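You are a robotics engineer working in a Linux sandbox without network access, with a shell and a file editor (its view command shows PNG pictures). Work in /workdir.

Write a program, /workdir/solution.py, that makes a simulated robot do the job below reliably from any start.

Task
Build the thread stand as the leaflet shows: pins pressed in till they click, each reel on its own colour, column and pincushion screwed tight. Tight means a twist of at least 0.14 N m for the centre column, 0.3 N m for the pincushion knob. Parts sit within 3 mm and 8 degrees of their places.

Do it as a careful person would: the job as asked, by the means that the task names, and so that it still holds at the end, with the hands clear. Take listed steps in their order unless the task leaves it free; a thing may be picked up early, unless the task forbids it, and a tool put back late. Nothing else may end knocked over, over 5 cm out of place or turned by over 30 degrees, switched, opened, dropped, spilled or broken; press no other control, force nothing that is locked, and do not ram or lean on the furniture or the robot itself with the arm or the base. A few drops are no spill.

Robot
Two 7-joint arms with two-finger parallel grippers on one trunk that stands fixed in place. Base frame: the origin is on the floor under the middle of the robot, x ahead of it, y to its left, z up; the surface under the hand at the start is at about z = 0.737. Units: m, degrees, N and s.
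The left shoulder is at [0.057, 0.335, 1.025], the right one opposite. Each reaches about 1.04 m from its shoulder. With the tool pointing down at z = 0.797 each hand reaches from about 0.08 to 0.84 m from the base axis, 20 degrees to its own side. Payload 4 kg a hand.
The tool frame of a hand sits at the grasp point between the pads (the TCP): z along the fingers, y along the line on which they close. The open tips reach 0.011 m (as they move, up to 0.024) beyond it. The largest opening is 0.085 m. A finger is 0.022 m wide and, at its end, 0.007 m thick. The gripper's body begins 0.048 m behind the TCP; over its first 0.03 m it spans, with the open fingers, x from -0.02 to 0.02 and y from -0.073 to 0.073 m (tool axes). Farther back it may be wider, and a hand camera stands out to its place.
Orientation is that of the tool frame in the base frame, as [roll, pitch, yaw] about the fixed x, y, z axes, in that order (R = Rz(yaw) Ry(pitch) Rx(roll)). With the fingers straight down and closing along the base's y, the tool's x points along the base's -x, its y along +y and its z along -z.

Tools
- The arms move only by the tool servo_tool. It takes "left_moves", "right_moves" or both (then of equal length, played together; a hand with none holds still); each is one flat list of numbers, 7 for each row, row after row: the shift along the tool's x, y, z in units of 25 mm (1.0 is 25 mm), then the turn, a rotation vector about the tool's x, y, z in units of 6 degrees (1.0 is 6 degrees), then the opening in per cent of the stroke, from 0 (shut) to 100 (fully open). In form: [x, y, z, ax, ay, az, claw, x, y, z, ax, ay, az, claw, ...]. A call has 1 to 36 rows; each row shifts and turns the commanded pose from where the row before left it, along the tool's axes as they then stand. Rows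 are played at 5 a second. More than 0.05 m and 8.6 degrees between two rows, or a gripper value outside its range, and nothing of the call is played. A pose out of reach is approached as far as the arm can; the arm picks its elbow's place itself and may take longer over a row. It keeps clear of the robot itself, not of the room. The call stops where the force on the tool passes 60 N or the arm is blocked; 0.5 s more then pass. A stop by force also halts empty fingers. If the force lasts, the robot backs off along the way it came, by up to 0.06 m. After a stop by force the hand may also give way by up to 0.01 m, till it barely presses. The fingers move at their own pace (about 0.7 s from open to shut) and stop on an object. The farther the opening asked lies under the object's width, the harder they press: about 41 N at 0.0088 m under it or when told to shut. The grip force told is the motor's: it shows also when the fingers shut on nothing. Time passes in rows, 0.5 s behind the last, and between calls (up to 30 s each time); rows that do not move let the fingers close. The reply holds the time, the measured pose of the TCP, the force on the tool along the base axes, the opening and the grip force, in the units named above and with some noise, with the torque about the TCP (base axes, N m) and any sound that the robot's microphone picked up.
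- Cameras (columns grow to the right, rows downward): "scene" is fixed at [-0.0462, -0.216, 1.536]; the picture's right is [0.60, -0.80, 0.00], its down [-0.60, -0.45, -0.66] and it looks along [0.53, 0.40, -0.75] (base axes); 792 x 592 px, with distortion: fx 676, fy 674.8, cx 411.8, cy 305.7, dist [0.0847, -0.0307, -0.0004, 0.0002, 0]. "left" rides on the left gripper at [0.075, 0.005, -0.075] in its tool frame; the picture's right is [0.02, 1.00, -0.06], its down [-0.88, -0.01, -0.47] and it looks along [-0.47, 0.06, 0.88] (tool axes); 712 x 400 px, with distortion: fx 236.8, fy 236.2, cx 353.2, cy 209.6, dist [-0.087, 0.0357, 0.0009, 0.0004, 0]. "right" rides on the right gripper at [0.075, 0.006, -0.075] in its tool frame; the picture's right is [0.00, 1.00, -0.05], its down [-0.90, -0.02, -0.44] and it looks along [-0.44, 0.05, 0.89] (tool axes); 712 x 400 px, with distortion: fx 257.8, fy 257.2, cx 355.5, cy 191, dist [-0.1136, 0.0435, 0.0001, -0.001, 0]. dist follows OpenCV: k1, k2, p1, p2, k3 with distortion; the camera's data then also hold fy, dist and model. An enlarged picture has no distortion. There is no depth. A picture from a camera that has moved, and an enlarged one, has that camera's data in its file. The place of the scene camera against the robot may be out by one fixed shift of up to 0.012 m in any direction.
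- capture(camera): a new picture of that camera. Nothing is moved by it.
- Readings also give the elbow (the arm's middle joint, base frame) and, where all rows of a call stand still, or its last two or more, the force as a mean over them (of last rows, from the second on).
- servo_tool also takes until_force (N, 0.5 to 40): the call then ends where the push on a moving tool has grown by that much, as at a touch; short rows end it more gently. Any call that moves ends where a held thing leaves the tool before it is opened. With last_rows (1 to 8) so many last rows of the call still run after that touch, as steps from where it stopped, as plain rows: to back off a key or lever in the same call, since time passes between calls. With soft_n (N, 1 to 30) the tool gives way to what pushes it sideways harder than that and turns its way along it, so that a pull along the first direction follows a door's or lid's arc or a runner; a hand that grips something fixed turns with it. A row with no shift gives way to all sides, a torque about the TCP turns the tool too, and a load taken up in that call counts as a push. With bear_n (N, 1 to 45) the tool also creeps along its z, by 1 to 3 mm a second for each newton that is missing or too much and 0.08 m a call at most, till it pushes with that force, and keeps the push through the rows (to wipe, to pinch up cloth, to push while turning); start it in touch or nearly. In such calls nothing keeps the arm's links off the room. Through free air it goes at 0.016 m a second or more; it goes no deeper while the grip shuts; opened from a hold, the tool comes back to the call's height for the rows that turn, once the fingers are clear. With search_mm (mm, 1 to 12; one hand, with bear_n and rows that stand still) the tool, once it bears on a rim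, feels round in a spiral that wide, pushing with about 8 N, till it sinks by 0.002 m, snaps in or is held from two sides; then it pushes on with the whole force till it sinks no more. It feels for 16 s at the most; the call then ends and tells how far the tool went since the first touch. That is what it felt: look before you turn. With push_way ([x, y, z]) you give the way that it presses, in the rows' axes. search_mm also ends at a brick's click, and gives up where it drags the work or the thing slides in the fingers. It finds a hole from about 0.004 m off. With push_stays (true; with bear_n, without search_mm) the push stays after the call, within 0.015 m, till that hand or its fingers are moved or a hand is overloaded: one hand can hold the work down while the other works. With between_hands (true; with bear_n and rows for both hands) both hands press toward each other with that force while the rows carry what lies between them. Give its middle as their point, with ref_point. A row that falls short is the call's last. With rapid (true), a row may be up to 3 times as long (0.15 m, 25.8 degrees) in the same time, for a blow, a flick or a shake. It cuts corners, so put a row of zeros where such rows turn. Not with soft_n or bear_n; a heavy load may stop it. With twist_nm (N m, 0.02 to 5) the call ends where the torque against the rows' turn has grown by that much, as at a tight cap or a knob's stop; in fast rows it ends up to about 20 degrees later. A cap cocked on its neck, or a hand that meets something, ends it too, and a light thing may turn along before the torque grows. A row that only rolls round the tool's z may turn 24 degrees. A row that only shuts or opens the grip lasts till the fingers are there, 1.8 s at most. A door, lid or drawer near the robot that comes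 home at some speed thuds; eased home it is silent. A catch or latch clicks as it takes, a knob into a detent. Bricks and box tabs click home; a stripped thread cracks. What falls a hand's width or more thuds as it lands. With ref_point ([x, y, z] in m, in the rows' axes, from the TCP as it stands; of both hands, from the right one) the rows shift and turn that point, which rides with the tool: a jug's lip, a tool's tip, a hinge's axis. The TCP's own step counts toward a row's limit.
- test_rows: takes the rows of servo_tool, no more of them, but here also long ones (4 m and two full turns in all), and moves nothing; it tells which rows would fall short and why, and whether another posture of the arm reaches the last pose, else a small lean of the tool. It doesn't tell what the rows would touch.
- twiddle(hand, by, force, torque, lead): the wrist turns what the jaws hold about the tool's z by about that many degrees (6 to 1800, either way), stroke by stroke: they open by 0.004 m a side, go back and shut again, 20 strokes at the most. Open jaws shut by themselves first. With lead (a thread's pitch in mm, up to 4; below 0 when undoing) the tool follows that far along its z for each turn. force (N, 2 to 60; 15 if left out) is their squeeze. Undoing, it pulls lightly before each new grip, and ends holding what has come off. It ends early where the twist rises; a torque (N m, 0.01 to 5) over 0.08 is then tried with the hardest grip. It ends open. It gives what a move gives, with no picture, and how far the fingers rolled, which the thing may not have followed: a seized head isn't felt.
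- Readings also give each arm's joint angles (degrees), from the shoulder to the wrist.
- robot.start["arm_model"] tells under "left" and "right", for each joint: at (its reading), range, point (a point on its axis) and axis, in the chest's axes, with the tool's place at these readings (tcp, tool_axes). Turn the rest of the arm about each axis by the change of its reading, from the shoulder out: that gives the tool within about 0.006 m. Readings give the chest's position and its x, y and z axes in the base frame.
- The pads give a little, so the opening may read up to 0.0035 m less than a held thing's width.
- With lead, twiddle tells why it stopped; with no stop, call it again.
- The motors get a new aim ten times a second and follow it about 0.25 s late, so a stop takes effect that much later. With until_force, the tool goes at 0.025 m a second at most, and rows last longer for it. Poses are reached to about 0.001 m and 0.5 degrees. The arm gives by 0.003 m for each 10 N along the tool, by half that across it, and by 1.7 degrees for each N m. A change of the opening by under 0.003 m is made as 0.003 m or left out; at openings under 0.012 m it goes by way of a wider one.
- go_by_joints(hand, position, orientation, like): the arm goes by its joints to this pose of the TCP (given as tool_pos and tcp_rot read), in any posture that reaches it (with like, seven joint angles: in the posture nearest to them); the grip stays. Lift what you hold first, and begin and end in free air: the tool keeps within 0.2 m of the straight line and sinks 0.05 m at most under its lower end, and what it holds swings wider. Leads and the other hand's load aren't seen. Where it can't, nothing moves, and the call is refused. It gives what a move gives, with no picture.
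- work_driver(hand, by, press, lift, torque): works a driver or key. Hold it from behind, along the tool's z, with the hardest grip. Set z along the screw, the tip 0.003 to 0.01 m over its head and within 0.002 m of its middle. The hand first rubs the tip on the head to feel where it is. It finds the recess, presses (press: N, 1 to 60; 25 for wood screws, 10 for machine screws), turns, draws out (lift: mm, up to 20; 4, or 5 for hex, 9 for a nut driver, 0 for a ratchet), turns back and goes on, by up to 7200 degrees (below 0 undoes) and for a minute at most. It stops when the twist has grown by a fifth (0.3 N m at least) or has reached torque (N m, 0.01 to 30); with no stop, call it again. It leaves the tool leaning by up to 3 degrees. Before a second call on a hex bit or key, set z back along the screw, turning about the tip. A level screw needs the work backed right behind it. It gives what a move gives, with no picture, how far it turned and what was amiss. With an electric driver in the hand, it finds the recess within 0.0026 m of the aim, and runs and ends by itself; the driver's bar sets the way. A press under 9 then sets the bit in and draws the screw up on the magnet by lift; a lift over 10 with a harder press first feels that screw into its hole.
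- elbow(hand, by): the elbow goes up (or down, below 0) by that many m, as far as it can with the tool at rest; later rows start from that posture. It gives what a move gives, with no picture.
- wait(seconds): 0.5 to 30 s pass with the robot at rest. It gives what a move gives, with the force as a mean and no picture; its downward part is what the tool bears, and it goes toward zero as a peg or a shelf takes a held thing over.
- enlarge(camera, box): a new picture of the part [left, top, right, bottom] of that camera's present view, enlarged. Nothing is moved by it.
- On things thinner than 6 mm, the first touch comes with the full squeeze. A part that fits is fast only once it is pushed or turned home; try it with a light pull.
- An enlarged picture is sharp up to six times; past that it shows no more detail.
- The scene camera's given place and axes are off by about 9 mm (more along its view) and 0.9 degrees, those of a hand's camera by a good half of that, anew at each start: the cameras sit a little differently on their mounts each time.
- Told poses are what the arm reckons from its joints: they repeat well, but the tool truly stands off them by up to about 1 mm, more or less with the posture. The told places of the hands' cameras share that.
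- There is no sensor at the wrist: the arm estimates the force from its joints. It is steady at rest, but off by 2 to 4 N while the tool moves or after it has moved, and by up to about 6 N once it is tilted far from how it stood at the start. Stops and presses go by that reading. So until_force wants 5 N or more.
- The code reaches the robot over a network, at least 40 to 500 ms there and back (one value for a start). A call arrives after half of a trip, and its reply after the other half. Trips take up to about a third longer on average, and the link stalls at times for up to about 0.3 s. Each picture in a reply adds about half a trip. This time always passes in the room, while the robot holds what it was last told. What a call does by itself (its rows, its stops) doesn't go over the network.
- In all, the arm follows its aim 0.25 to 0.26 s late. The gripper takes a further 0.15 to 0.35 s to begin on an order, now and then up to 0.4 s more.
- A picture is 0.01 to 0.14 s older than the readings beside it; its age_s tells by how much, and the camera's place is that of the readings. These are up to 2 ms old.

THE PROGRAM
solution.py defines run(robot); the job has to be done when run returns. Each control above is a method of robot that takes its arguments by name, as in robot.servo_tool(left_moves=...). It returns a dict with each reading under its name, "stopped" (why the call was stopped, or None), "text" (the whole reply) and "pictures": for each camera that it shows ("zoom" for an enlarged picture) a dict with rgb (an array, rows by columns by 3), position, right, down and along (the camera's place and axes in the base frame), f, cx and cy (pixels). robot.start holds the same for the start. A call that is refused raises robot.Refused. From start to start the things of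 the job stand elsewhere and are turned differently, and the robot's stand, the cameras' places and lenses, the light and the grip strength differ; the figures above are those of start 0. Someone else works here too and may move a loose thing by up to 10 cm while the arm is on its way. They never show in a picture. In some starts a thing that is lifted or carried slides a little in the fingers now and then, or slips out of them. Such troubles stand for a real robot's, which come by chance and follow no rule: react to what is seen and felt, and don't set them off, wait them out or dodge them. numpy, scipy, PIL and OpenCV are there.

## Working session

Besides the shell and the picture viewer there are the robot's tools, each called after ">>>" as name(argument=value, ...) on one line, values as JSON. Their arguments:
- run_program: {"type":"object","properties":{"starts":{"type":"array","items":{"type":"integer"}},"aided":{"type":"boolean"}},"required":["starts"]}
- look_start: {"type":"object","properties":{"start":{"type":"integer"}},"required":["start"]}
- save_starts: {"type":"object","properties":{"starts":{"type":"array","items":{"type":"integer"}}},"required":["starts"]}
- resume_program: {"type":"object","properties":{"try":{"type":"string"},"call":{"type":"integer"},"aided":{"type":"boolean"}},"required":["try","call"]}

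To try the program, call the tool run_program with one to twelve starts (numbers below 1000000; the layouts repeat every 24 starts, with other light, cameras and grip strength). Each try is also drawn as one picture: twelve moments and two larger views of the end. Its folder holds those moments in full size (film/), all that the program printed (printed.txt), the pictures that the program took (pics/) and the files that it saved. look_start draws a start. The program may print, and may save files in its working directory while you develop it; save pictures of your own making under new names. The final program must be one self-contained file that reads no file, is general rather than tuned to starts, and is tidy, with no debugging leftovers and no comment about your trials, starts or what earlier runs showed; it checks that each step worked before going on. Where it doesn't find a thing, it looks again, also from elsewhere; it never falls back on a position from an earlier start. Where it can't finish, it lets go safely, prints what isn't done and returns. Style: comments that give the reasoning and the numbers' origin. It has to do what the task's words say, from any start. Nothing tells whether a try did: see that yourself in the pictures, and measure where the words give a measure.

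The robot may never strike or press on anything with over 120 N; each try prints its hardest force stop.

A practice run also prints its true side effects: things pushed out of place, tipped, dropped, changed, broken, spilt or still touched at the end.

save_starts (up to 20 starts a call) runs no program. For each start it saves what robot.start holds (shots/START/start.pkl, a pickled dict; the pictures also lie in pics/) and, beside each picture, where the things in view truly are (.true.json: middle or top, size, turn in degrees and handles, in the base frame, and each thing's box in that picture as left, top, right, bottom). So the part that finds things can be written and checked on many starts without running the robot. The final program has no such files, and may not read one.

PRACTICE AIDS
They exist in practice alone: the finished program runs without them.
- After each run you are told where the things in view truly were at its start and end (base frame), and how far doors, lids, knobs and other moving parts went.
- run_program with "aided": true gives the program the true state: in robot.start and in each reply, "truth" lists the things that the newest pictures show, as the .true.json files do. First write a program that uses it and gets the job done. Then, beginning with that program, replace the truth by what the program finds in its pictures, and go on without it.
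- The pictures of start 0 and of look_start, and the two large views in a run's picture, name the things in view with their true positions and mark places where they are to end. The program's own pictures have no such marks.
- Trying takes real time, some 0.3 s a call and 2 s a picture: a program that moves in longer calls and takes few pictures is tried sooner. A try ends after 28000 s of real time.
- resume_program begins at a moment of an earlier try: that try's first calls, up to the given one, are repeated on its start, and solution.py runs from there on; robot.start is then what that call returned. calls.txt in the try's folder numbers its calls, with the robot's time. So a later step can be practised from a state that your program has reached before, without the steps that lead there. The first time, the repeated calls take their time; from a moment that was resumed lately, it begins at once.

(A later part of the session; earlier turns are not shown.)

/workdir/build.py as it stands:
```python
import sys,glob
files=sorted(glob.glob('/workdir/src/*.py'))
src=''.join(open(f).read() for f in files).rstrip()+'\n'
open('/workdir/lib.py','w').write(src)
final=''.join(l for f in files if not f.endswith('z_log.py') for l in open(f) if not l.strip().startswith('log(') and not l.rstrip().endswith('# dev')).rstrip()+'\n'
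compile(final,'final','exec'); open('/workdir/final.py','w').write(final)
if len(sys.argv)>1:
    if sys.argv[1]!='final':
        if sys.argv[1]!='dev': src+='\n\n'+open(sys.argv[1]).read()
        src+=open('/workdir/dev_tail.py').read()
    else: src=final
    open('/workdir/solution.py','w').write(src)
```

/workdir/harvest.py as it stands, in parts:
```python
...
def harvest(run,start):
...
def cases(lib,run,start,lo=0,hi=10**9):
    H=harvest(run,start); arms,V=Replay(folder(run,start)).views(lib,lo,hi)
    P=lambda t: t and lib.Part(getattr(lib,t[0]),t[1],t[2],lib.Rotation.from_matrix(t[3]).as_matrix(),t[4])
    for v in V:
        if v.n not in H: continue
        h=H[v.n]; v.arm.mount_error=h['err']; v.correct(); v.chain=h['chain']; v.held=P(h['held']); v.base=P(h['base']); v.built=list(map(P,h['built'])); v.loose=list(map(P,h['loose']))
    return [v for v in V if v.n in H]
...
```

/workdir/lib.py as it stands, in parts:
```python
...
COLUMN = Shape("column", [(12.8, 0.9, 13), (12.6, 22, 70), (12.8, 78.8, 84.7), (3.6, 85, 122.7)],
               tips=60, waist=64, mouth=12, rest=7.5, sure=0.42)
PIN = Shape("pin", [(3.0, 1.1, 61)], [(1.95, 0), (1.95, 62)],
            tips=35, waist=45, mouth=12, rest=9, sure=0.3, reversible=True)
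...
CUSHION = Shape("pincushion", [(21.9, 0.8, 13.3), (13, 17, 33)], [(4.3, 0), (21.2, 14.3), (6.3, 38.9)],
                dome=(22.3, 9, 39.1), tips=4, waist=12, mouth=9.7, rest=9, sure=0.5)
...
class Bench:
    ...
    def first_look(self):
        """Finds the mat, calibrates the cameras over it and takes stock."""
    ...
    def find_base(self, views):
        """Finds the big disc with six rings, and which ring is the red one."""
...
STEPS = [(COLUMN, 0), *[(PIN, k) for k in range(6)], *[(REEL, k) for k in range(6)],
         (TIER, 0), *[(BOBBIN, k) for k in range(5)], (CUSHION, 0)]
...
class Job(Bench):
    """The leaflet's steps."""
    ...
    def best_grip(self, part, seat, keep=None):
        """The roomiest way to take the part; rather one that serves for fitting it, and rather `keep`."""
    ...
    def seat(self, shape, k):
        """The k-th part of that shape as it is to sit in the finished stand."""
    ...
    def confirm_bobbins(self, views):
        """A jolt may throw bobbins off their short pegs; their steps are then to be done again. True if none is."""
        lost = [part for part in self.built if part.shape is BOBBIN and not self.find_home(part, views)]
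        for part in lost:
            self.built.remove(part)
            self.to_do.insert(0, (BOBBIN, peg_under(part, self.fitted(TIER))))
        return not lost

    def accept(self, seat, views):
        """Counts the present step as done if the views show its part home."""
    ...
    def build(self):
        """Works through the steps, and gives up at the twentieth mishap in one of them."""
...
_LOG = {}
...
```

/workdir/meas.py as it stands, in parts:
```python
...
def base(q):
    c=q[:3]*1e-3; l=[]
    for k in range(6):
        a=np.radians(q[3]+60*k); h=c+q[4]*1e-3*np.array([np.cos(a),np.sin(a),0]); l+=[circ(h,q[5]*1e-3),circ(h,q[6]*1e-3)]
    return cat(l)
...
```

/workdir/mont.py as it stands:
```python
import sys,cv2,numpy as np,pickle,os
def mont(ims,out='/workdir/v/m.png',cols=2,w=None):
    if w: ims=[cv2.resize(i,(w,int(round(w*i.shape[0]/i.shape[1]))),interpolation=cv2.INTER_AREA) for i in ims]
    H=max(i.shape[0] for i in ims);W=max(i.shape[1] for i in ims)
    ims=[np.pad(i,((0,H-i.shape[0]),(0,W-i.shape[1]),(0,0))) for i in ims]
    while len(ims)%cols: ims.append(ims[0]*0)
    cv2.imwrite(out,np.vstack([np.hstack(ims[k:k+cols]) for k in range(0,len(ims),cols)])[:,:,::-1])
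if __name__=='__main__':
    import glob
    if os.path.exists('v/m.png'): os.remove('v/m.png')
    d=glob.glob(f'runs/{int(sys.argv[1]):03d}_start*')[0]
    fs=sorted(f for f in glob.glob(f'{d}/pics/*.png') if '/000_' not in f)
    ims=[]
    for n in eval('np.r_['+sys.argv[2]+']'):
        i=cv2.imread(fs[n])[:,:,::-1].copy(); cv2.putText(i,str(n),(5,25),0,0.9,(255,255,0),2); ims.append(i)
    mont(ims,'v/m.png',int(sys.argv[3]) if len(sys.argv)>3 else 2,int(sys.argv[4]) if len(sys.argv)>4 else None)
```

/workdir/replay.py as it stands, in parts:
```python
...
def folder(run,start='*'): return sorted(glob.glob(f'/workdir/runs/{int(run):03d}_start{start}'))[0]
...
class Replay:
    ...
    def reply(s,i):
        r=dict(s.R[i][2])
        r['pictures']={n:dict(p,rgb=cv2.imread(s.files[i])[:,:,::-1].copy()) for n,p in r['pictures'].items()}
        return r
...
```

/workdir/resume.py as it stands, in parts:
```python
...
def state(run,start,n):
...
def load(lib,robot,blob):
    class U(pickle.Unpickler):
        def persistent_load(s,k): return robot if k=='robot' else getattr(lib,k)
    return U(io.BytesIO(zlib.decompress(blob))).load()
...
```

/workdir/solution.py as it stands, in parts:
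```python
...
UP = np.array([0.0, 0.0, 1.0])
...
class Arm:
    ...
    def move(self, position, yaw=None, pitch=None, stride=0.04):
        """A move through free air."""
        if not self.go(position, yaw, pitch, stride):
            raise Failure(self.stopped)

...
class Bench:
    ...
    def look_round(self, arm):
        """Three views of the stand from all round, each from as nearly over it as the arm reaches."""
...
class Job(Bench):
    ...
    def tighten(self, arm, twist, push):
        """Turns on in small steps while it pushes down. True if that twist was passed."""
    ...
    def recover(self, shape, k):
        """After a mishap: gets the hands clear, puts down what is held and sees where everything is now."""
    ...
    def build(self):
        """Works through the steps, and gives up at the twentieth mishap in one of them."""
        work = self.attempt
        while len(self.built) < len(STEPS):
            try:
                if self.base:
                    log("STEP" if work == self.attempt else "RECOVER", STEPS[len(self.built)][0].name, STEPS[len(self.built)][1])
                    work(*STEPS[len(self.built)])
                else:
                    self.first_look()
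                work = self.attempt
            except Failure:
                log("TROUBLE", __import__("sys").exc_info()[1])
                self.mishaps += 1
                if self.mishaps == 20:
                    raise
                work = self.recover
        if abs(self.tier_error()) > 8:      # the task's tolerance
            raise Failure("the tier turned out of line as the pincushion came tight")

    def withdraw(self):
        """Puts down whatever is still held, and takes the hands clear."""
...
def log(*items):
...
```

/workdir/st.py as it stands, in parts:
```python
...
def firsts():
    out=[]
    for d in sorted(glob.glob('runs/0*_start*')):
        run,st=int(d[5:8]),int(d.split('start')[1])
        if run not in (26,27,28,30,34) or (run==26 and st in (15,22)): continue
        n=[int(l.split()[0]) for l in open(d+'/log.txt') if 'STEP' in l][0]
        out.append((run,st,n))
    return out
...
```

```bash
cd /workdir && export OMP_NUM_THREADS=1 && cat > t35.py <<'E'
import lib,resume,st,io,time,numpy as np,sys
from lib import *
lib._LOG['file']=io.StringIO()
for run,start,n in st.firsts():
    if int(start)!=5: continue
    J=resume.load(lib,None,resume.state(run,start,n)); J.mishaps=0
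    print(run,start,n)
    for p in J.loose:
        if p.shape is PIN:
            g=J.best_grip(p,J.seat(PIN,0)); print(p.foot.round(4),round(p.tilt),g and (g.arm.side,g.yaw,g.pitch,round(g.cost,1)))
E
python3 t35.py; ls runs/03[345]*/harvest.pkl runs/03[345]*/state*.bin 2>/dev/null | head -50; cat st.py; sed -n 1,200p src/z_log.py; cat dev_tail.py
```

```text
26 5 62
[0.5492 0.727  0.7438] 1 None
[0.7005 0.2816 0.7522] 0 ('left', 210, 0, np.float64(-14.5))
[0.6782 0.3446 0.7522] 1 ('left', 200, 0, np.float64(-14.6))
[0.6782 0.2653 0.7524] 0 ('left', 210, 0, np.float64(-14.6))
[0.7097 0.4577 0.7523] 1 ('left', 210, 0, np.float64(-14.5))
[0.7078 0.3766 0.7524] 0 ('left', 210, 0, np.float64(-14.5))
runs/034_start1011/state72.bin
runs/034_start1013/state558.bin
runs/034_start1013/state80.bin
runs/034_start1016/state82.bin
runs/034_start1019/state81.bin
runs/034_start1021/harvest.pkl
runs/034_start1021/state80.bin
runs/034_start1023/harvest.pkl
runs/034_start1023/state82.bin
runs/034_start1028/state80.bin
runs/034_start1030/harvest.pkl
runs/034_start1030/state82.bin
"""job states after the first look, for all full runs"""
import glob,sys,resume
def firsts():
    out=[]
    for d in sorted(glob.glob('runs/0*_start*')):
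        run,st=int(d[5:8]),int(d.split('start')[1])
        if run not in (26,27,28,30,34) or (run==26 and st in (15,22)): continue
        n=[int(l.split()[0]) for l in open(d+'/log.txt') if 'STEP' in l][0]
        out.append((run,st,n))
    return out
if __name__=='__main__':
    if len(sys.argv)>1: resume.state(*map(int,sys.argv[1:4]))
    else:
        for f in firsts(): print(*f)


_LOG = {}


def log(*items):
    def show(x):
        if isinstance(x, Part):
            return f"{x.name} {show(x.foot)} s{x.scale:.3f} tilt{x.tilt:.1f}"
        if isinstance(x, np.ndarray) and x.shape == (3,) and abs(x).max() < 1.5:
            return "(" + " ".join(f"{v * 1e3:.1f}" for v in x) + ")"
            return "[" + " ".join(show(v) for v in x) + "]"
        return f"{x:.3g}" if isinstance(x, (float, np.floating)) else str(x)
    line = " ".join(show(x) for x in items)
    if "robot" in _LOG:
        line = f"{_LOG['robot'].n} " + line
    print(line, file=_LOG.get("file"), flush=True)


# ======== development only ========
import pickle as _pk, time as _time, traceback as _tb


class _Rec:
    def __init__(s, robot):
        s._r = robot; s.start = robot.start; s.Refused = robot.Refused; s.n = 0
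        s._f = open('rec.pkl', 'wb'); _pk.dump(('start', {}, robot.start), s._f)

    def __getattr__(s, name):
        def call(**k):
            try:
                r = getattr(s._r, name)(**k)
            except s.Refused as e:
                _pk.dump((name, k, str(e)), s._f); s._f.flush(); raise
            s.n += 1
            c = dict(r); c['pictures'] = {n: {a: b for a, b in p.items() if a != 'rgb'} for n, p in (r.get('pictures') or {}).items()}
            _pk.dump((name, k, c), s._f); s._f.flush()
            return r
        return call


_run = run


def run(robot):
    t = _time.time(); c = _time.process_time()
    try:
        _LOG.update(robot=_Rec(robot), file=open('log.txt', 'w'))
        _run(_LOG['robot'])
    except Exception:
        print(_tb.format_exc()[-900:])
    print('real %.0f cpu %.0f' % (_time.time() - t, _time.process_time() - c))
```

```bash
cd /workdir && export OMP_NUM_THREADS=1 && ls runs/*/harvest.pkl && cat > t36.py <<'E'
import lib,harvest,io,sys,glob,numpy as np
from lib import *
for f in sorted(glob.glob('runs/*/harvest.pkl'))[int(sys.argv[1])::2]:
    run,start=int(f[5:8]),int(f.split('start')[1].split('/')[0])
    H=harvest.harvest(run,start); ks=sorted(H)[-3:]
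    if 'look_round' not in H[ks[-1]]['chain'] or len(H[ks[-1]]['built'])<19: print(run,start,'skip'); continue
    V=harvest.cases(lib,run,start,ks[0],ks[-1]+1)
    J=Job.__new__(Job); J.arms=[V[0].arm]; J.base=V[0].base; J.built=V[0].built; J.loose=[]; J.to_do=[(CUSHION,0)]; J.hues=None
    class M:
        def ground(s,step):
            g=np.stack(np.mgrid[-.06:.06:step,-.06:.06:step],-1); return np.dstack([g,g[...,:1]*0])+J.base.foot
    J.mat=M(); lib._LOG['file']=b=io.StringIO()
    try:
        J.find_base(V); ok=J.accept(J.seat(CUSHION,0),V); c=J.confirm_bobbins(V)
    except Failure as e: print(run,start,e); continue
    print(run,start,ok,c,' | '.join(l[9:] for l in b.getvalue().splitlines() if 'seated' in l),flush=True)
E
(timeout 550 python3 t36.py 0 > /tmp/a.txt 2>&1 & timeout 550 python3 t36.py 1 > /tmp/b.txt 2>&1; wait); cat /tmp/a.txt /tmp/b.txt | cut -c1-260
```

```text
runs/016_start0/harvest.pkl
runs/016_start1/harvest.pkl
runs/016_start3/harvest.pkl
runs/016_start9/harvest.pkl
runs/018_start1/harvest.pkl
runs/018_start13/harvest.pkl
runs/018_start3/harvest.pkl
runs/019_start13/harvest.pkl
runs/019_start15/harvest.pkl
runs/019_start22/harvest.pkl
runs/019_start8/harvest.pkl
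runs/020_start11/harvest.pkl
runs/020_start15/harvest.pkl
runs/020_start22/harvest.pkl
runs/020_start5/harvest.pkl
runs/026_start11/harvest.pkl
runs/026_start15/harvest.pkl
runs/026_start22/harvest.pkl
runs/026_start5/harvest.pkl
runs/030_start20/harvest.pkl
runs/034_start1021/harvest.pkl
runs/034_start1023/harvest.pkl
runs/034_start1030/harvest.pkl
16 0 skip
16 3 skip
18 1 skip
18 3 skip
19 15 skip
19 8 skip
20 15 skip
20 5 skip
26 15 skip
26 5 True True (-0.0 -0.0 0.0) 0 0.705 | (0.5 -0.2 0.4) 0 0.693 | (0.5 0.4 0.6) 0 0.707 | (-0.1 0.2 0.6) -0.1 0.666 | (-0.5 -0.1 0.4) -0.1 0.676 | (0.0 -0.5 0.4) -0 0.577
34 1021 skip
34 1030 skip
16 1 skip
16 9 skip
18 13 skip
19 13 skip
19 22 skip
20 11 skip
20 22 skip
26 11 True True (-0.0 0.0 0.6) -0 0.718 | (-0.0 0.5 0.9) 0.1 0.688 | (-0.5 0.2 1.2) 0.1 0.68 | (-0.6 -0.3 1.1) 0 0.638 | (-0.0 -0.4 1.1) -0 0.661 | (0.8 0.1 1.1) -0.1 0.635
26 22 skip
30 20 skip
34 1023 skip
```

```bash
cd /workdir && sed -n '445,475p' runs/036_start2008/calls.txt | cut -c1-150; echo; sed -n '808,850p' runs/036_start2004/calls.txt | cut -c1-150; cat e40.py | head -40; sed -n 232,298p src/h_job.py
```

```text
445 993.0 s servo_tool
446 993.4 s enlarge
447 994.0 s enlarge
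448 996.2 s servo_tool
449 997.8 s servo_tool
450 999.2 s servo_tool
451 1001.0 s servo_tool
452 1018.5 s servo_tool
453 1023.1 s servo_tool
454 1024.7 s servo_tool
455 1026.8 s servo_tool
456 1028.8 s servo_tool
457 1030.4 s servo_tool
458 1031.9 s servo_tool
459 1034.1 s servo_tool
460 1038.8 s servo_tool
461 1040.6 s servo_tool
462 1042.0 s servo_tool
463 1042.3 s enlarge
464 1044.3 s servo_tool
465 1046.5 s servo_tool
466 1047.7 s servo_tool
467 1049.9 s servo_tool
468 1051.3 s servo_tool
469 1053.0 s servo_tool
470 1054.7 s servo_tool
471 1057.1 s servo_tool
472 1059.6 s servo_tool
473 1062.0 s servo_tool
474 1063.6 s elbow
475 1066.0 s servo_tool

808 1733.6 s servo_tool
809 1795.2 s twiddle
810 1796.8 s servo_tool
811 1859.6 s twiddle
812 1861.2 s servo_tool
813 1916.0 s twiddle
814 1918.6 s servo_tool
815 1921.0 s servo_tool
816 1922.6 s servo_tool
817 1924.1 s servo_tool
818 1925.7 s servo_tool
819 1927.2 s servo_tool
820 1928.8 s servo_tool
821 1930.4 s servo_tool
822 1932.0 s servo_tool
823 1933.7 s servo_tool
824 1936.3 s servo_tool
825 1937.9 s servo_tool
826 1940.7 s servo_tool
827 1943.4 s servo_tool
828 1944.7 s elbow
829 1945.2 s enlarge
830 1948.2 s servo_tool
831 1951.0 s servo_tool
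832 1951.5 s enlarge
833 1954.7 s servo_tool
834 1957.5 s servo_tool
835 1959.2 s elbow
836 1959.7 s enlarge
837 1966.0 s servo_tool
838 1968.5 s servo_tool
839 1971.2 s servo_tool
840 1973.8 s servo_tool
def run(robot):
    def show(r,tag):
        print(tag,r.get('time'),r.get('right_tool_pos'),r.get('right_tcp_rot'),r.get('right_wrist_force'),r.get('right_torque'),r.get('fingers rolled'),r.get('strokes'),(r.get('stopped') or '')[:200],r.get('heard'))
    def see():
        r=robot.capture(camera='scene')
        print('   ',[(t['name'][-4:],[round(x*1e3) for x in t['centre']],t.get('tilt')) for t in r['truth'] if 'bobbin' in t['name'] or 'base' in t['name']])
    show(robot.start,'start'); see()
    show(robot.twiddle(hand='right', by=432, force=20, torque=0.3, lead=1.25),'tw'); see()
    show(robot.twiddle(hand='right', by=720, force=20, torque=0.3, lead=1.25),'tw'); see()
                cost = apart(spot, part.foot) - 6 * min(clear, 0.05) + strain
                choices += [(cost + abs(arm.unwound(yaw, spot) - now) / 2000, spot, yaw) for yaw in range(0, 360, 30)]
        for _, spot, yaw in sorted(choices, key=lambda choice: choice[0]):
            pose = position, yaw, pitch = arm.resting_pose(spot, yaw)
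            if self.can_go(arm, *pose) and room(obstacles, *pose, arm.gap + 0.02) > 0.012:
                next_grip = self.best_grip(arm.load.carried(0, np.eye(3), position, tool_axes(yaw, pitch)), seat)
                if next_grip and bends_to(next_grip.upright):
                    return self.put_down(arm, spot, yaw)
        raise Failure(f"there is no room to put the {part.name} down")

    def put_down(self, arm, spot, yaw):
        """Lowers the held part till it touches the mat at the spot, and lets go."""
        position, yaw, pitch = arm.resting_pose(spot, yaw)
        log("aside", position, yaw, pitch)
        self.travel(arm, position + 0.03 * UP, yaw, pitch)
        with suppress(Failure):     # however it sits in the fingers, the touch stops it
            self.measure_load(arm)
        position, yaw, pitch = arm.resting_pose(spot, yaw)
        if arm.go(position + 0.012 * UP, yaw, pitch, stride=0.005, until_force=8):
            arm.go(position, stride=0.002, until_force=6)
        self.loose.append(arm.held.moved((spot[2] - arm.held.skin[:, 2].min()) * UP))
        self.let_go(arm)

    def let_go(self, arm):
        """Opens a little, as there may be little room, and rises clear of the part."""
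        part, arm.load = arm.held, None
        arm.open_to(max(part.width, arm.gap, 0.007) + 0.007)     # below 12 mm the jaws go by way of a wider opening
        arm.move(at_height(arm.aim, part.skin[:, 2].max() + 0.05), stride=0.015)

    # ---- fitting it

    def seat(self, shape, k):
        """The k-th part of that shape as it is to sit in the finished stand."""
        if shape is BOBBIN:
            tier = self.fitted(TIER)
            return Part(shape, tier.place(np.r_[PEGS[k], 8] * MM), self.base.scale)
        # In mm: the base is 24 thick, its holes 12 deep, the column's shoulder 85 high and the tier's hub 28.
        height = {COLUMN: 24, PIN: 24 - 12, REEL: 24, TIER: 24 + 85, CUSHION: 24 + 85 + 28}[shape]
        foot = self.base.place(np.r_[HOLES[k] if shape in (PIN, REEL) else (0, 0), height] * MM)
        return Part(shape, foot, self.base.scale, self.base.axes, COLOURS[k] if shape is REEL else None)

    def sight_stand(self, arm, shape, *newcomer):
        """Measures, from where the hand is now, the base or the tier that bears the seats of that shape."""
        bearer = self.fitted(TIER) if shape in (BOBBIN, CUSHION) else self.base
        views = [arm.look(bearer.middle, bearer.radius)]
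        self.remeasure(bearer, views, *newcomer)
        return views

    def seat_yaw(self, arm, seat):
        """The yaw with the most room at the seat. The tier must also have a peg in line with the red ring."""
        now, period = arm.attitude()[0], seat.shape.period
        yaws = now + seat.turn - arm.held.turn + np.arange(0, 360, period) if period else np.arange(0, 360, 5)
        obstacles = np.vstack([self.obstacles(), self.mat.surroundings()])
        obstacles = obstacles[(obstacles[:, 2] > seat.foot[2] + 0.003)
                              & (np.linalg.norm((obstacles - seat.foot)[:, :2], axis=1) > 0.006)]

        def cost(yaw):
            pose = arm.carry_pose(seat.foot, yaw)
            return (100 * (not self.can_go(arm, *pose)) - min(room(obstacles, *pose, seat.width + 0.008), 0.01) / MM
                    + abs(wrap(yaw - seat_bearing(seat, self.base, arm))) / 30)

        return min(yaws, key=cost)

    def touch_off(self, arm, spot, yaw):
        """A picture puts the held part's foot on a line of sight; a touch at the spot tells where on that line."""
        arm.go(*arm.carry_pose(spot + 0.02 * UP, yaw), until_force=8)
        if arm.go(*arm.carry_pose(spot - 0.04 * UP, yaw), stride=0.002, until_force=6):
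```

```bash
cd /workdir && cat > e41.py <<'E'
def run(robot):
    job=Job(robot); job.first_look(); robot.wait(seconds=0.5); robot.wait(seconds=0.5)
E
python3 build.py e41.py
```

```text
(no output)
```

>>> run_program(starts=[2004,2008], aided=true)

```text
start 2004: the program ran to its end; ended at 176 s after 85 calls; force stops 0; side effects: none; picture: runs/043_start2004/film.png
truly, at the start (base frame, m): thread stand base middle [0.474, -0.074, 0.766], turned -73.0 degrees; red cotton reel middle [0.423, 0.252, 0.77], turned 96.0 degrees; orange cotton reel middle [0.295, 0.032, 0.77], turned -96.0 degrees; yellow cotton reel middle [0.305, 0.178, 0.77], turned 104.0 degrees; green cotton reel middle [0.472, 0.044, 0.77], turned 144.0 degrees; blue cotton reel middle [0.311, 0.135, 0.77], turned 65.0 degrees; purple cotton reel middle [0.437, 0.326, 0.77], turned 116.0 degrees; wound bobbin middle [0.356, -0.082, 0.754], turned 28.0 degrees; wound bobbin middle [0.345, -0.478, 0.754], turned 101.0 degrees; wound bobbin middle [0.313, -0.351, 0.754], turned -177.0 degrees; wound bobbin middle [0.454, -0.252, 0.754], turned 75.0 degrees; wound bobbin middle [0.438, -0.446, 0.754], turned -67.0 degrees; bobbin tier middle [0.588, -0.391, 0.762], turned -18.0 degrees; spool pin middle [0.56, 0.098, 0.779], turned -89.0 degrees; spool pin middle [0.559, 0.137, 0.779], turned -73.0 degrees; spool pin middle [0.531, 0.171, 0.779], turned 173.0 degrees
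truly, at the end (base frame, m): thread stand base middle [0.474, -0.074, 0.766], turned -73.0 degrees; red cotton reel middle [0.423, 0.252, 0.77], turned 96.0 degrees; orange cotton reel middle [0.295, 0.032, 0.77], turned -96.0 degrees; yellow cotton reel middle [0.305, 0.178, 0.77], turned 104.0 degrees; green cotton reel middle [0.472, 0.044, 0.77], turned 144.0 degrees; blue cotton reel middle [0.311, 0.135, 0.77], turned 65.0 degrees; purple cotton reel middle [0.437, 0.326, 0.77], turned 116.0 degrees; wound bobbin middle [0.356, -0.082, 0.754], turned 28.0 degrees; wound bobbin middle [0.345, -0.478, 0.754], turned 101.0 degrees; wound bobbin middle [0.313, -0.351, 0.754], turned -177.0 degrees; wound bobbin middle [0.454, -0.252, 0.754], turned 75.0 degrees; wound bobbin middle [0.438, -0.446, 0.754], turned -67.0 degrees; bobbin tier middle [0.588, -0.391, 0.762], turned -18.0 degrees; spool pin middle [0.56, 0.098, 0.779], turned -89.0 degrees; spool pin middle [0.559, 0.137, 0.779], turned -73.0 degrees; spool pin middle [0.531, 0.171, 0.779], turned 173.0 degrees
real 145 cpu 25

start 2008: the program ran to its end; ended at 144 s after 76 calls; force stops 0; side effects: none; picture: runs/043_start2008/film.png
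truly, at the start (base frame, m): thread stand base middle [0.577, 0.198, 0.771], turned -90.0 degrees; red cotton reel middle [0.617, 0.569, 0.775], turned 155.0 degrees; orange cotton reel middle [0.441, 0.382, 0.775], turned 45.0 degrees; yellow cotton reel middle [0.509, 0.582, 0.775], turned 173.0 degrees; green cotton reel middle [0.441, 0.177, 0.775], turned -163.0 degrees; blue cotton reel middle [0.466, 0.253, 0.775], turned 2.0 degrees; purple cotton reel middle [0.449, 0.461, 0.775], turned -114.0 degrees; wound bobbin middle [0.54, 0.042, 0.76], turned -140.0 degrees; wound bobbin middle [0.438, 0.001, 0.76], turned -115.0 degrees; wound bobbin middle [0.451, -0.278, 0.751], turned -50.0 degrees; wound bobbin middle [0.452, 0.3, 0.76], turned 167.0 degrees; wound bobbin middle [0.378, 0.219, 0.76], turned 16.0 degrees; bobbin tier middle [0.588, -0.205, 0.768], turned -93.0 degrees; spool pin middle [0.661, 0.375, 0.784], turned 87.0 degrees; spool pin middle [0.669, 0.409, 0.784], turned -31.0 degrees; spool pin middle [0.669, 0.447, 0.784], turned -49.0 degrees
truly, at the end (base frame, m): thread stand base middle [0.577, 0.198, 0.771], turned -90.0 degrees; red cotton reel middle [0.617, 0.569, 0.775], turned 155.0 degrees; orange cotton reel middle [0.441, 0.382, 0.775], turned 45.0 degrees; yellow cotton reel middle [0.509, 0.582, 0.775], turned 173.0 degrees; green cotton reel middle [0.441, 0.177, 0.775], turned -163.0 degrees; blue cotton reel middle [0.466, 0.253, 0.775], turned 2.0 degrees; purple cotton reel middle [0.449, 0.461, 0.775], turned -114.0 degrees; wound bobbin middle [0.54, 0.042, 0.76], turned -140.0 degrees; wound bobbin middle [0.438, 0.001, 0.76], turned -115.0 degrees; wound bobbin middle [0.451, -0.278, 0.751], turned -50.0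 degrees; wound bobbin middle [0.452, 0.3, 0.76], turned 167.0 degrees; wound bobbin middle [0.378, 0.219, 0.76], turned 16.0 degrees; bobbin tier middle [0.588, -0.205, 0.768], turned -93.0 degrees; spool pin middle [0.661, 0.375, 0.784], turned 87.0 degrees; spool pin middle [0.669, 0.409, 0.784], turned -31.0 degrees; spool pin middle [0.669, 0.447, 0.784], turned -49.0 degrees
real 119 cpu 23
```

```bash
cd /workdir && export OMP_NUM_THREADS=1 && cat story.py && python3 story.py 36 2008 "[447,463]" | tail -5 | cut -c1-900; cat runs/036_start2008/printed.txt | head
```

```text
"""python3 story.py RUN START: list zoom pictures with camera place; with LO HI STEP: montage of the low ones"""
import glob,cv2,re,json,sys,numpy as np
from mont import mont
d=f'runs/{int(sys.argv[1]):03d}_start{sys.argv[2]}'
fs=sorted(glob.glob(d+'/pics/*_zoom.png'),key=lambda f:int(re.search(r'/(\d+)_[a-z]+\.png',f)[1]))
calls=[l.split() for l in open(d+'/calls.txt') if 'enlarge' in l]
J=[json.load(open(f[:-4]+'.json')) for f in fs]
if len(sys.argv)==3:
    print(len(fs),len(calls))
    print(' '.join(c[0]+(':%d,%d'%(j['position'][0]*100,j['position'][1]*100)) if j['position'][2]<1.0 else '.' for c,j in zip(calls,J)))
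else:
    ims=[]
    want=eval('np.r_['+sys.argv[3]+']')
    for c,f in zip(calls,fs):
        if int(c[0]) in want:
            i=cv2.imread(f)[:,:,::-1].copy(); cv2.putText(i,c[0]+' '+c[1],(5,25),0,0.9,(255,255,0),2); ims.append(i)
    mont(ims,cols=4,w=480)
Not finished: no hand can get at the pin. Still to be fitted: 1 x pin, 6 x reel, 1 x tier, 5 x bobbin, 1 x pincushion.
```

View /workdir/v/m.png

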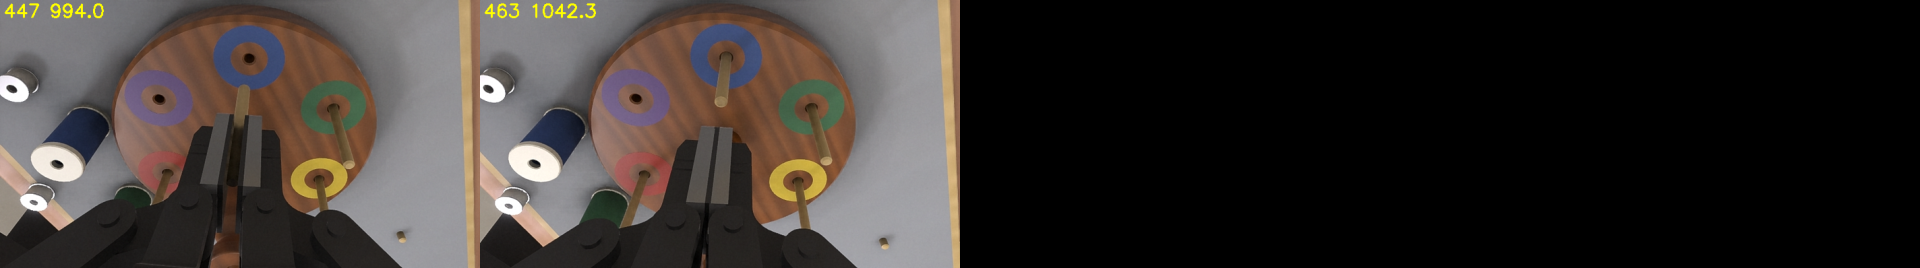

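```bash
cd /workdir && export OMP_NUM_THREADS=1 && cat > x1.py <<'E'
def go(job):
    job.built=[]
    for s in STEPS[:6]: job.built.append(job.seat(*s))
    job.to_do=STEPS[6:7]
    job.loose=[p for p in job.loose if p.shape not in (PIN,COLUMN)]
    for a in job.arms: a.opening=a.gap
    job.build()
E
python3 resume.py 43 2008 75 x1.py
```

```text
replay ended: Diverged('call 76: wait vs None')
```

>>> resume_program(try="036_start2008", call=463, aided=true)

```text
start 2008: the program ran to its end; ended at 1973 s after 475 calls; force stops 0; side effects: the hand isn't clear of stand pin2; picture: runs/044_start2008/film.png
truly, at the start (base frame, m): thread stand base middle [0.577, 0.198, 0.771], turned -90.0 degrees; red cotton reel middle [0.617, 0.569, 0.775], turned 155.0 degrees; orange cotton reel middle [0.441, 0.382, 0.775], turned 45.0 degrees; yellow cotton reel middle [0.509, 0.582, 0.775], turned 173.0 degrees; green cotton reel middle [0.441, 0.177, 0.775], turned -163.0 degrees; blue cotton reel middle [0.466, 0.253, 0.775], turned 2.0 degrees; purple cotton reel middle [0.449, 0.461, 0.775], turned -114.0 degrees; wound bobbin middle [0.54, 0.042, 0.76], turned -140.0 degrees; wound bobbin middle [0.438, 0.001, 0.76], turned -115.0 degrees; wound bobbin middle [0.451, -0.278, 0.751], turned -50.0 degrees; wound bobbin middle [0.452, 0.3, 0.76], turned 167.0 degrees; wound bobbin middle [0.378, 0.219, 0.76], turned 16.0 degrees; bobbin tier middle [0.588, -0.205, 0.768], turned -93.0 degrees; spool pin middle [0.661, 0.375, 0.784], turned 87.0 degrees; spool pin middle [0.669, 0.409, 0.784], turned -31.0 degrees; spool pin middle [0.669, 0.447, 0.784], turned -49.0 degrees
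truly, at the end (base frame, m): thread stand base middle [0.564, 0.196, 0.771], turned -94.0 degrees; red cotton reel middle [0.616, 0.569, 0.775], turned 155.0 degrees; orange cotton reel middle [0.441, 0.382, 0.775], turned 45.0 degrees; yellow cotton reel middle [0.509, 0.582, 0.775], turned 173.0 degrees; green cotton reel middle [0.441, 0.177, 0.775], turned -163.0 degrees; blue cotton reel middle [0.466, 0.253, 0.775], turned 2.0 degrees; purple cotton reel middle [0.449, 0.461, 0.775], turned -114.0 degrees; wound bobbin middle [0.54, 0.042, 0.76], turned -140.0 degrees; wound bobbin middle [0.437, 0.001, 0.76], turned -115.0 degrees; wound bobbin middle [0.451, -0.278, 0.751], turned -50.0 degrees; wound bobbin middle [0.452, 0.3, 0.76], turned 167.0 degrees; wound bobbin middle [0.378, 0.219, 0.76], turned 16.0 degrees; bobbin tier middle [0.588, -0.205, 0.768], turned -93.0 degrees; spool pin middle [0.502, 0.2, 0.795], turned 49.0 degrees; spool pin middle [0.529, 0.144, 0.795], turned -46.0 degrees; spool pin middle [0.536, 0.251, 0.796], turned 161.0 degrees
Traceback (most recent call last):
  File "solution.py", line 1742, in run
    _run(_LOG['robot'])
    ~~~~^^^^^^^^^^^^^^^
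  File "solution.py", line 1710, in run
    go(job)
    ~~^^^^^
  File "solution.py", line 1700, in go
    job.build()
    ~~~~~~~~~^^
  File "solution.py", line 1643, in build
    if abs(self.tier_error()) > 8:      # the task's tolerance
           ~~~~~~~~~~~~~~~^^
  File "solution.py", line 1520, in tier_error
    return wrap(self.base.turn - self.fitted(TIER).turn, TIER.period)
                                 ^^^^^^^^^^^^^^^^^^^^^^
AttributeError: 'NoneType' object has no attribute 'turn'

real 1108 cpu 120
```

```bash
cd /workdir && grep -v collect runs/044_start2008/log.txt | cut -c1-170 | head -80; grep 'collect pin' runs/044_start2008/log.txt
```

```text
1 STEP pin 5
1 TROUBLE no pin is to be seen
1 RECOVER pin 5
73 base base (563.7 196.4 752.5) s0.976 tilt0.0 176 0.616 [5.86 24.3 44.5 112 226 275]
73   seated (0.1 0.6 2.5) 0 -0.0328
73 STEP pin 5
73 TROUBLE no hand can get at the pin
73 RECOVER pin 5
149 base base (564.3 197.2 752.5) s0.976 tilt0.0 176 0.642 [5.55 24.6 44.5 115 228 279]
149   seated (0.2 -0.2 -1.2) 0.1 0.0314
149 STEP pin 5
166 inspect pin (649.1 340.4 758.6) s0.972 tilt90.1 0.583 (-0.6 -0.9 1.0) [0.587 0.622 0.452]
166 pick left 22.8 164 0 180
172   gap -0.000269 (0.2 0.3 0.8) 
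173 aside (570.6 387.4 773.2) 150 0
177   load (-0.1 0.4 -0.0) [0.837 0.892] (1.9 -0.2 -2.0) -0.00271
197 inspect pin (562.3 357.4 757.0) s0.976 tilt89.8 0.765 (-0.4 0.2 1.5) [0.772 0.759 0.763]
197 pick left -8.41 60.5 -25 64.8
203   gap -0.000358 (0.0 -0.5 0.1) 
204 aside (600.0 376.9 798.9) 300 65
214   load (-0.8 0.2 -0.0) [0.777 0.777] (0.5 0.4 -1.1) 0.537
236 inspect pin (609.3 346.2 754.9) s0.976 tilt3.4 0.14 (-2.2 -10.4 2.4) [0.332 0.0477 0.0415]
236 TROUBLE the pin is not where it was
236 RECOVER pin 5
303 base base (563.6 196.6 752.5) s0.976 tilt0.0 176 0.626 [6.36 25 45 118 226 275]
303   seated (0.5 -0.2 -2.4) -0.1 -0.0279
303 STEP pin 5
321 inspect pin (699.0 137.5 747.3) s0.976 tilt3.0 0.0279 (-8.4 5.9 -1.4) [0.063 0.0374 -0.0168]
321 TROUBLE the pin is not where it was
321 RECOVER pin 5
386 base base (563.7 196.3 752.5) s0.976 tilt0.0 176 0.625 [6.81 24.9 43.8 113 226 272]
386   seated (0.1 0.3 10.1) 0 0.0204
386 STEP pin 5
401 inspect pin (595.4 292.3 757.7) s0.978 tilt89.6 0.784 (-0.8 -0.1 -0.7) [0.814 0.77 0.756]
401 pick left -8.45 76.3 -25 64.6
407   gap -0.000367 (0.0 0.2 -0.5) 
408 aside (600.4 376.2 799.9) 300 64.7
420   load (-1.1 0.3 -0.0) [0.79 0.79] (-0.9 0.3 -0.3) 0.0295
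440 inspect pin (613.0 356.2 755.4) s0.976 tilt0.0 0.79 (1.1 1.0 2.8) [0.725 0.791 0.846]
440 pick left -16.9 120 0 0
446   gap -0.000353 (0.6 -0.2 0.2) 
448   load (0.2 -0.1 -0.0) [0.774 0.773] (0.7 -0.0 -2.0) -1.89
451   load (0.2 -0.4 -0.0) [0.729 0.729] (0.0 -0.4 -0.0) -0.309
452   sight (0.9 -0.3 0.0) 0.132 0.775
456   down (0.3 -0.5 14.3) stopped in row 5 (le 
457   feel (0.5 -1.2 11.4)  
461   load SLID (-0.3 -0.2 0.0) [0.38 0.743] (-0.0 -0.2 -2.9) -0.454
462   sight (0.4 -0.2 0.0) -0.0756 0.777
464   touch (0.5 -1.4 -2.5) 1.58
469   down (-0.1 0.1 9.4) stopped in row 7 (le 
470   feel (0.1 0.2 3.8)  
471   press (-0.2 -0.6 33.9)  snap
475   sight (-0.1 0.2 0.0) -0.0943 0.751
475   seated (0.1 0.1 3.0) 0 0.632
73 collect pincushion (330.4 -140.5 753.3) s0.976 tilt0.1 1.32
73 collect pin (648.5 341.9 758.5) s0.976 tilt97.5 1.14
149 collect pincushion (330.2 -140.3 753.4) s0.976 tilt0.1 1.32
149 collect pin (649.7 341.3 757.5) s0.976 tilt88.8 1.12
303 collect pincushion (330.2 -140.3 753.2) s0.976 tilt0.1 1.35
303 collect pin (707.4 131.6 748.8) s0.976 tilt1.7 1.17
386 collect pincushion (330.3 -140.6 753.5) s0.976 tilt0.2 1.33
386 collect pin (596.2 292.4 758.4) s0.976 tilt90.0 2.02
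```

```bash
cd /workdir && export OMP_NUM_THREADS=1 && cat > x2.py <<'E'
def go(job):
    job.built=[]
    for s in STEPS[:-1]: job.built.append(job.seat(*s))
    job.to_do=STEPS[-1:]
    job.loose=[]
    for a in job.arms: a.opening=a.gap
    arm=job.arms[1]
    job.tighten(arm,0.3,9)
    arm.move(arm.aim+0.07*UP,stride=0.015)
    views=job.look_round(arm); job.find_base(views)
    log('accept',job.accept(job.seat(CUSHION,0),views),job.confirm_bobbins(views))
    job.mishaps=1
    job.recover(*job.to_do[0])
    try: job.build()
    except Failure as e: print(e)
    job.withdraw()
E
python3 resume.py 43 2004 84 x2.py; sed -i 's/if self.mishaps == 20:/if self.mishaps == 7:/' solution.py
```

```text
replay ended: Diverged('call 85: wait vs None')
```

>>> resume_program(try="036_start2004", call=813, aided=true)

```text
start 2004: the program ran to its end; ended at 3366 s after 687 calls; force stops 0; side effects: none; picture: runs/045_start2004/film.png
truly, at the start (base frame, m): thread stand base middle [0.474, -0.074, 0.766], turned -73.0 degrees; red cotton reel middle [0.423, 0.252, 0.77], turned 96.0 degrees; orange cotton reel middle [0.295, 0.032, 0.77], turned -96.0 degrees; yellow cotton reel middle [0.305, 0.178, 0.77], turned 104.0 degrees; green cotton reel middle [0.472, 0.044, 0.77], turned 144.0 degrees; blue cotton reel middle [0.311, 0.135, 0.77], turned 65.0 degrees; purple cotton reel middle [0.437, 0.326, 0.77], turned 116.0 degrees; wound bobbin middle [0.356, -0.082, 0.754], turned 28.0 degrees; wound bobbin middle [0.345, -0.478, 0.754], turned 101.0 degrees; wound bobbin middle [0.313, -0.351, 0.754], turned -177.0 degrees; wound bobbin middle [0.454, -0.252, 0.754], turned 75.0 degrees; wound bobbin middle [0.438, -0.446, 0.754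], turned -67.0 degrees; bobbin tier middle [0.588, -0.391, 0.762], turned -18.0 degrees; spool pin middle [0.56, 0.098, 0.779], turned -89.0 degrees; spool pin middle [0.559, 0.137, 0.779], turned -73.0 degrees; spool pin middle [0.531, 0.171, 0.779], turned 173.0 degrees
truly, at the end (base frame, m): thread stand base middle [0.473, -0.073, 0.766], turned -84.0 degrees; red cotton reel middle [0.411, -0.08, 0.794], turned 90.0 degrees; orange cotton reel middle [0.448, -0.131, 0.794], turned -102.0 degrees; yellow cotton reel middle [0.51, -0.125, 0.794], turned 110.0 degrees; green cotton reel middle [0.536, -0.066, 0.794], turned 73.0 degrees; blue cotton reel middle [0.498, -0.016, 0.794], turned 63.0 degrees; purple cotton reel middle [0.436, -0.023, 0.794], turned 97.0 degrees; wound bobbin middle [0.441, -0.075, 0.88], turned -11.0 degrees; wound bobbin middle [0.464, -0.109, 0.869], turned 169.0 degrees; wound bobbin middle [0.459, -0.04, 0.869], turned 28.0 degrees; wound bobbin middle [0.501, -0.05, 0.869], turned 103.0 degrees; wound bobbin middle [0.504, -0.093, 0.869], turned -54.0 degrees; bobbin tier middle [0.473, -0.073, 0.87], turned -13.0 degrees; spool pin middle [0.436, -0.022, 0.791], turned -111.0 degrees; spool pin middle [0.498, -0.016, 0.791], turned -75.0 degrees; spool pin middle [0.447, -0.131, 0.791], turned 168.0 degrees
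the bobbin is not where it was
real 2012 cpu 873
```

```bash
cd /workdir && cat runs/045_start2004/log.txt | cut -c1-170 | head -90
```

```text
12   tighten [0.18 0.17 0.14 0.38 0.41 0.49 0.5 0.66] 0.49 (-0.2 -0.5 -4.3) 
25 base base (472.1 -73.4 749.0) s0.981 tilt0.0 -174 0.683 [358 17.7 37.9 98.2 224 271]
25   sight (0.6 0.2 0.0) -2.01 0.392
25   seated (0.1 0.2 -0.8) -0 0.721
25   seated (0.3 0.2 0.2) -0.1 0.302
25   seated (-0.2 0.5 2.4) 0.1 0.0814
25   seated (0.1 -0.3 -0.3) 0.1 0.75
25   seated (-0.4 -0.1 -0.4) 0.1 0.641
25   seated (-0.0 0.1 -0.5) 0.1 0.775
25 accept True False
104 base base (472.4 -73.5 749.0) s0.981 tilt0.0 -174 0.547 [359 17.8 38.4 109 223 274]
104   sight (0.2 -0.1 0.0) -1.88 0.53
104   seated (0.1 0.9 5.0) -0 0.0757
104   seated (0.1 0.9 5.0) -0 0.0757
104 collect bobbin (427.4 -176.6 748.5) s0.981 tilt1.1 1.9
104 collect bobbin (557.0 316.0 754.5) s0.981 tilt70.4 0.681
104 STEP bobbin 1
113 inspect bobbin (427.5 -176.6 747.4) s0.985 tilt0.0 0.759 (0.1 0.0 -1.0) [0.925 0.668 0.688]
113 pick right -17.2 260 0 0
118   gap 8.78e-06 (0.0 -0.2 0.2) 
120   load (-0.2 -0.3 -0.0) [0.544 0.539] (-0.0 -0.3 -0.1) 0.0036
124   load (-0.6 0.1 -0.0) [0.58 0.583] (-0.0 0.0 -0.5) 0.192
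125   sight (-0.4 -0.5 0.0) -1.71 0.533
129   down (0.4 0.8 1.3)  
132   sight (0.1 0.0 0.0) -2.26 0.632
132   seated (-0.0 -0.1 0.1) 0 0.621
132 STEP bobbin 0
147 inspect bobbin (559.4 315.5 751.1) s0.982 tilt63.8 0.125 (2.4 -0.5 -3.4) [0.146 0.101 0.128]
147 TROUBLE the bobbin is not where it was
147 RECOVER bobbin 0
226 base base (472.3 -73.5 749.0) s0.981 tilt0.0 -174 0.549 [359 18 38.9 108 223 274]
226   sight (0.1 0.3 0.0) -2 0.545
226   seated (0.2 -0.1 2.4) -0.4 0.218
226   seated (0.2 -0.1 2.4) -0.4 0.218
226 collect bobbin (579.3 -254.0 747.1) s0.981 tilt8.1 0.825
226 STEP bobbin 0
242 inspect bobbin (578.4 -254.7 745.1) s0.982 tilt6.2 0.186 (-0.9 -0.7 -1.9) [0.183 0.201 0.174]
242 TROUBLE the bobbin is not where it was
242 RECOVER bobbin 0
317 base base (472.3 -73.6 749.0) s0.981 tilt0.0 -174 0.564 [358 17.7 38.6 104 224 276]
317   sight (0.1 0.1 0.0) -1.76 0.532
317   seated (0.2 0.5 -0.7) -0.2 0.209
317   seated (0.2 0.5 -0.7) -0.2 0.209
317 collect bobbin (580.5 -251.8 745.6) s0.981 tilt20.8 0.791
317 STEP bobbin 0
331 inspect bobbin (581.3 -252.8 745.6) s0.979 tilt20.7 0.211 (0.8 -1.0 0.1) [0.218 0.226 0.188]
331 TROUBLE the bobbin is not where it was
331 RECOVER bobbin 0
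408 base base (472.5 -73.5 749.0) s0.981 tilt0.0 -174 0.555 [358 17.5 38.7 101 224 274]
408   sight (-0.2 0.1 0.0) -1.92 0.536
408   seated (-0.1 -0.1 1.3) -0.1 0.158
408   seated (-0.1 -0.1 1.3) -0.1 0.158
408 collect bobbin (237.2 367.5 749.7) s0.981 tilt85.0 0.821
408 STEP bobbin 0
408 TROUBLE no hand can get at the bobbin
408 RECOVER bobbin 0
488 base base (472.3 -73.3 749.0) s0.981 tilt0.0 -174 0.561 [358 18 39 107 224 275]
488   sight (0.2 -0.1 0.0) -1.95 0.566
488   seated (0.4 0.4 -1.6) -0.2 0.286
488   seated (0.4 0.4 -1.6) -0.2 0.286
488 collect bobbin (577.9 94.6 755.3) s0.981 tilt72.6 0.662
488 STEP bobbin 0
500 inspect bobbin (578.5 96.3 754.6) s0.980 tilt69.4 0.157 (0.6 1.8 -0.8) [0.191 0.141 0.138]
500 TROUBLE the bobbin is not where it was
500 RECOVER bobbin 0
581 base base (472.3 -73.4 749.0) s0.981 tilt0.0 -174 0.546 [359 18 38.4 104 225 274]
581   sight (0.0 0.1 0.0) -1.87 0.558
581   seated (0.3 -0.4 0.4) 0 0.307
581   seated (0.3 -0.4 0.4) 0 0.307
581 collect bobbin (433.5 -101.7 873.8) s0.981 tilt90.6 0.805
581 STEP bobbin 0
597 inspect bobbin (443.3 -97.2 875.7) s0.980 tilt88.0 0.0863 (9.8 4.5 1.9) [0.0157 0.0156 0.16]
597 TROUBLE the bobbin is not where it was
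597 RECOVER bobbin 0
675 base base (472.4 -73.5 749.0) s0.981 tilt0.0 -174 0.552 [358 17.1 38.6 108 224 274]
675   sight (-0.0 -0.1 0.0) -1.84 0.506
675   seated (0.2 0.4 1.0) -0 0.164
675   seated (0.2 0.4 1.0) -0 0.164
675 collect bobbin (650.8 -650.1 750.7) s0.981 tilt54.8 0.684
675 STEP bobbin 0
685 inspect bobbin (656.0 -662.0 750.0) s0.982 tilt53.7 0.034 (5.1 -11.8 -0.7) [0.0866 -0.00577 0.0211]
685 TROUBLE the bobbin is not where it was
```

```bash
cd /workdir && export OMP_NUM_THREADS=1 && cat > t37.py <<'E'
import lib,numpy as np,cv2
from replay import *
from mont import mont
R=Replay(folder(45,2004))
idx=[i for i in R.files if i<=132 and (i<=25 or i>120)]
print(idx)
ims=[R.reply(i)['pictures']['zoom']['rgb'] for i in idx]
mont(ims,cols=3,w=640)
for t in R.R[132][2]['truth']:
    if 'bobbin' in t['name']: print({k:v for k,v in t.items() if k not in('box','boxes')})
E
python3 t37.py | cut -c1-300
```

```text
[18, 21, 25, 124, 125, 132]
{'name': 'wound bobbin', 'centre': [0.441, -0.075, 0.88], 'size': [0.021, 0.021, 0.011], 'yaw': -11.0, 'tilt': 44, 'foot_top_z': [0.866, 0.893]}
{'name': 'wound bobbin', 'centre': [0.464, -0.109, 0.869], 'size': [0.021, 0.021, 0.011], 'yaw': 169.0, 'tilt': 180, 'foot_top_z': [0.864, 0.875]}
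{'name': 'wound bobbin', 'centre': [0.459, -0.04, 0.869], 'size': [0.021, 0.021, 0.011], 'yaw': 28.0, 'tilt': 0, 'foot_top_z': [0.864, 0.875]}
{'name': 'wound bobbin', 'centre': [0.501, -0.05, 0.869], 'size': [0.021, 0.021, 0.011], 'yaw': 103.0, 'tilt': 0, 'foot_top_z': [0.864, 0.875]}
{'name': 'wound bobbin', 'centre': [0.504, -0.093, 0.869], 'size': [0.021, 0.021, 0.011], 'yaw': -54.0, 'tilt': 0, 'foot_top_z': [0.864, 0.875]}
{'name': 'bobbin tier', 'centre': [0.473, -0.073, 0.87], 'size': [0.098, 0.093, 0.028], 'yaw': -13.0, 'tilt': 0, 'foot_top_z': [0.856, 0.883]}
```

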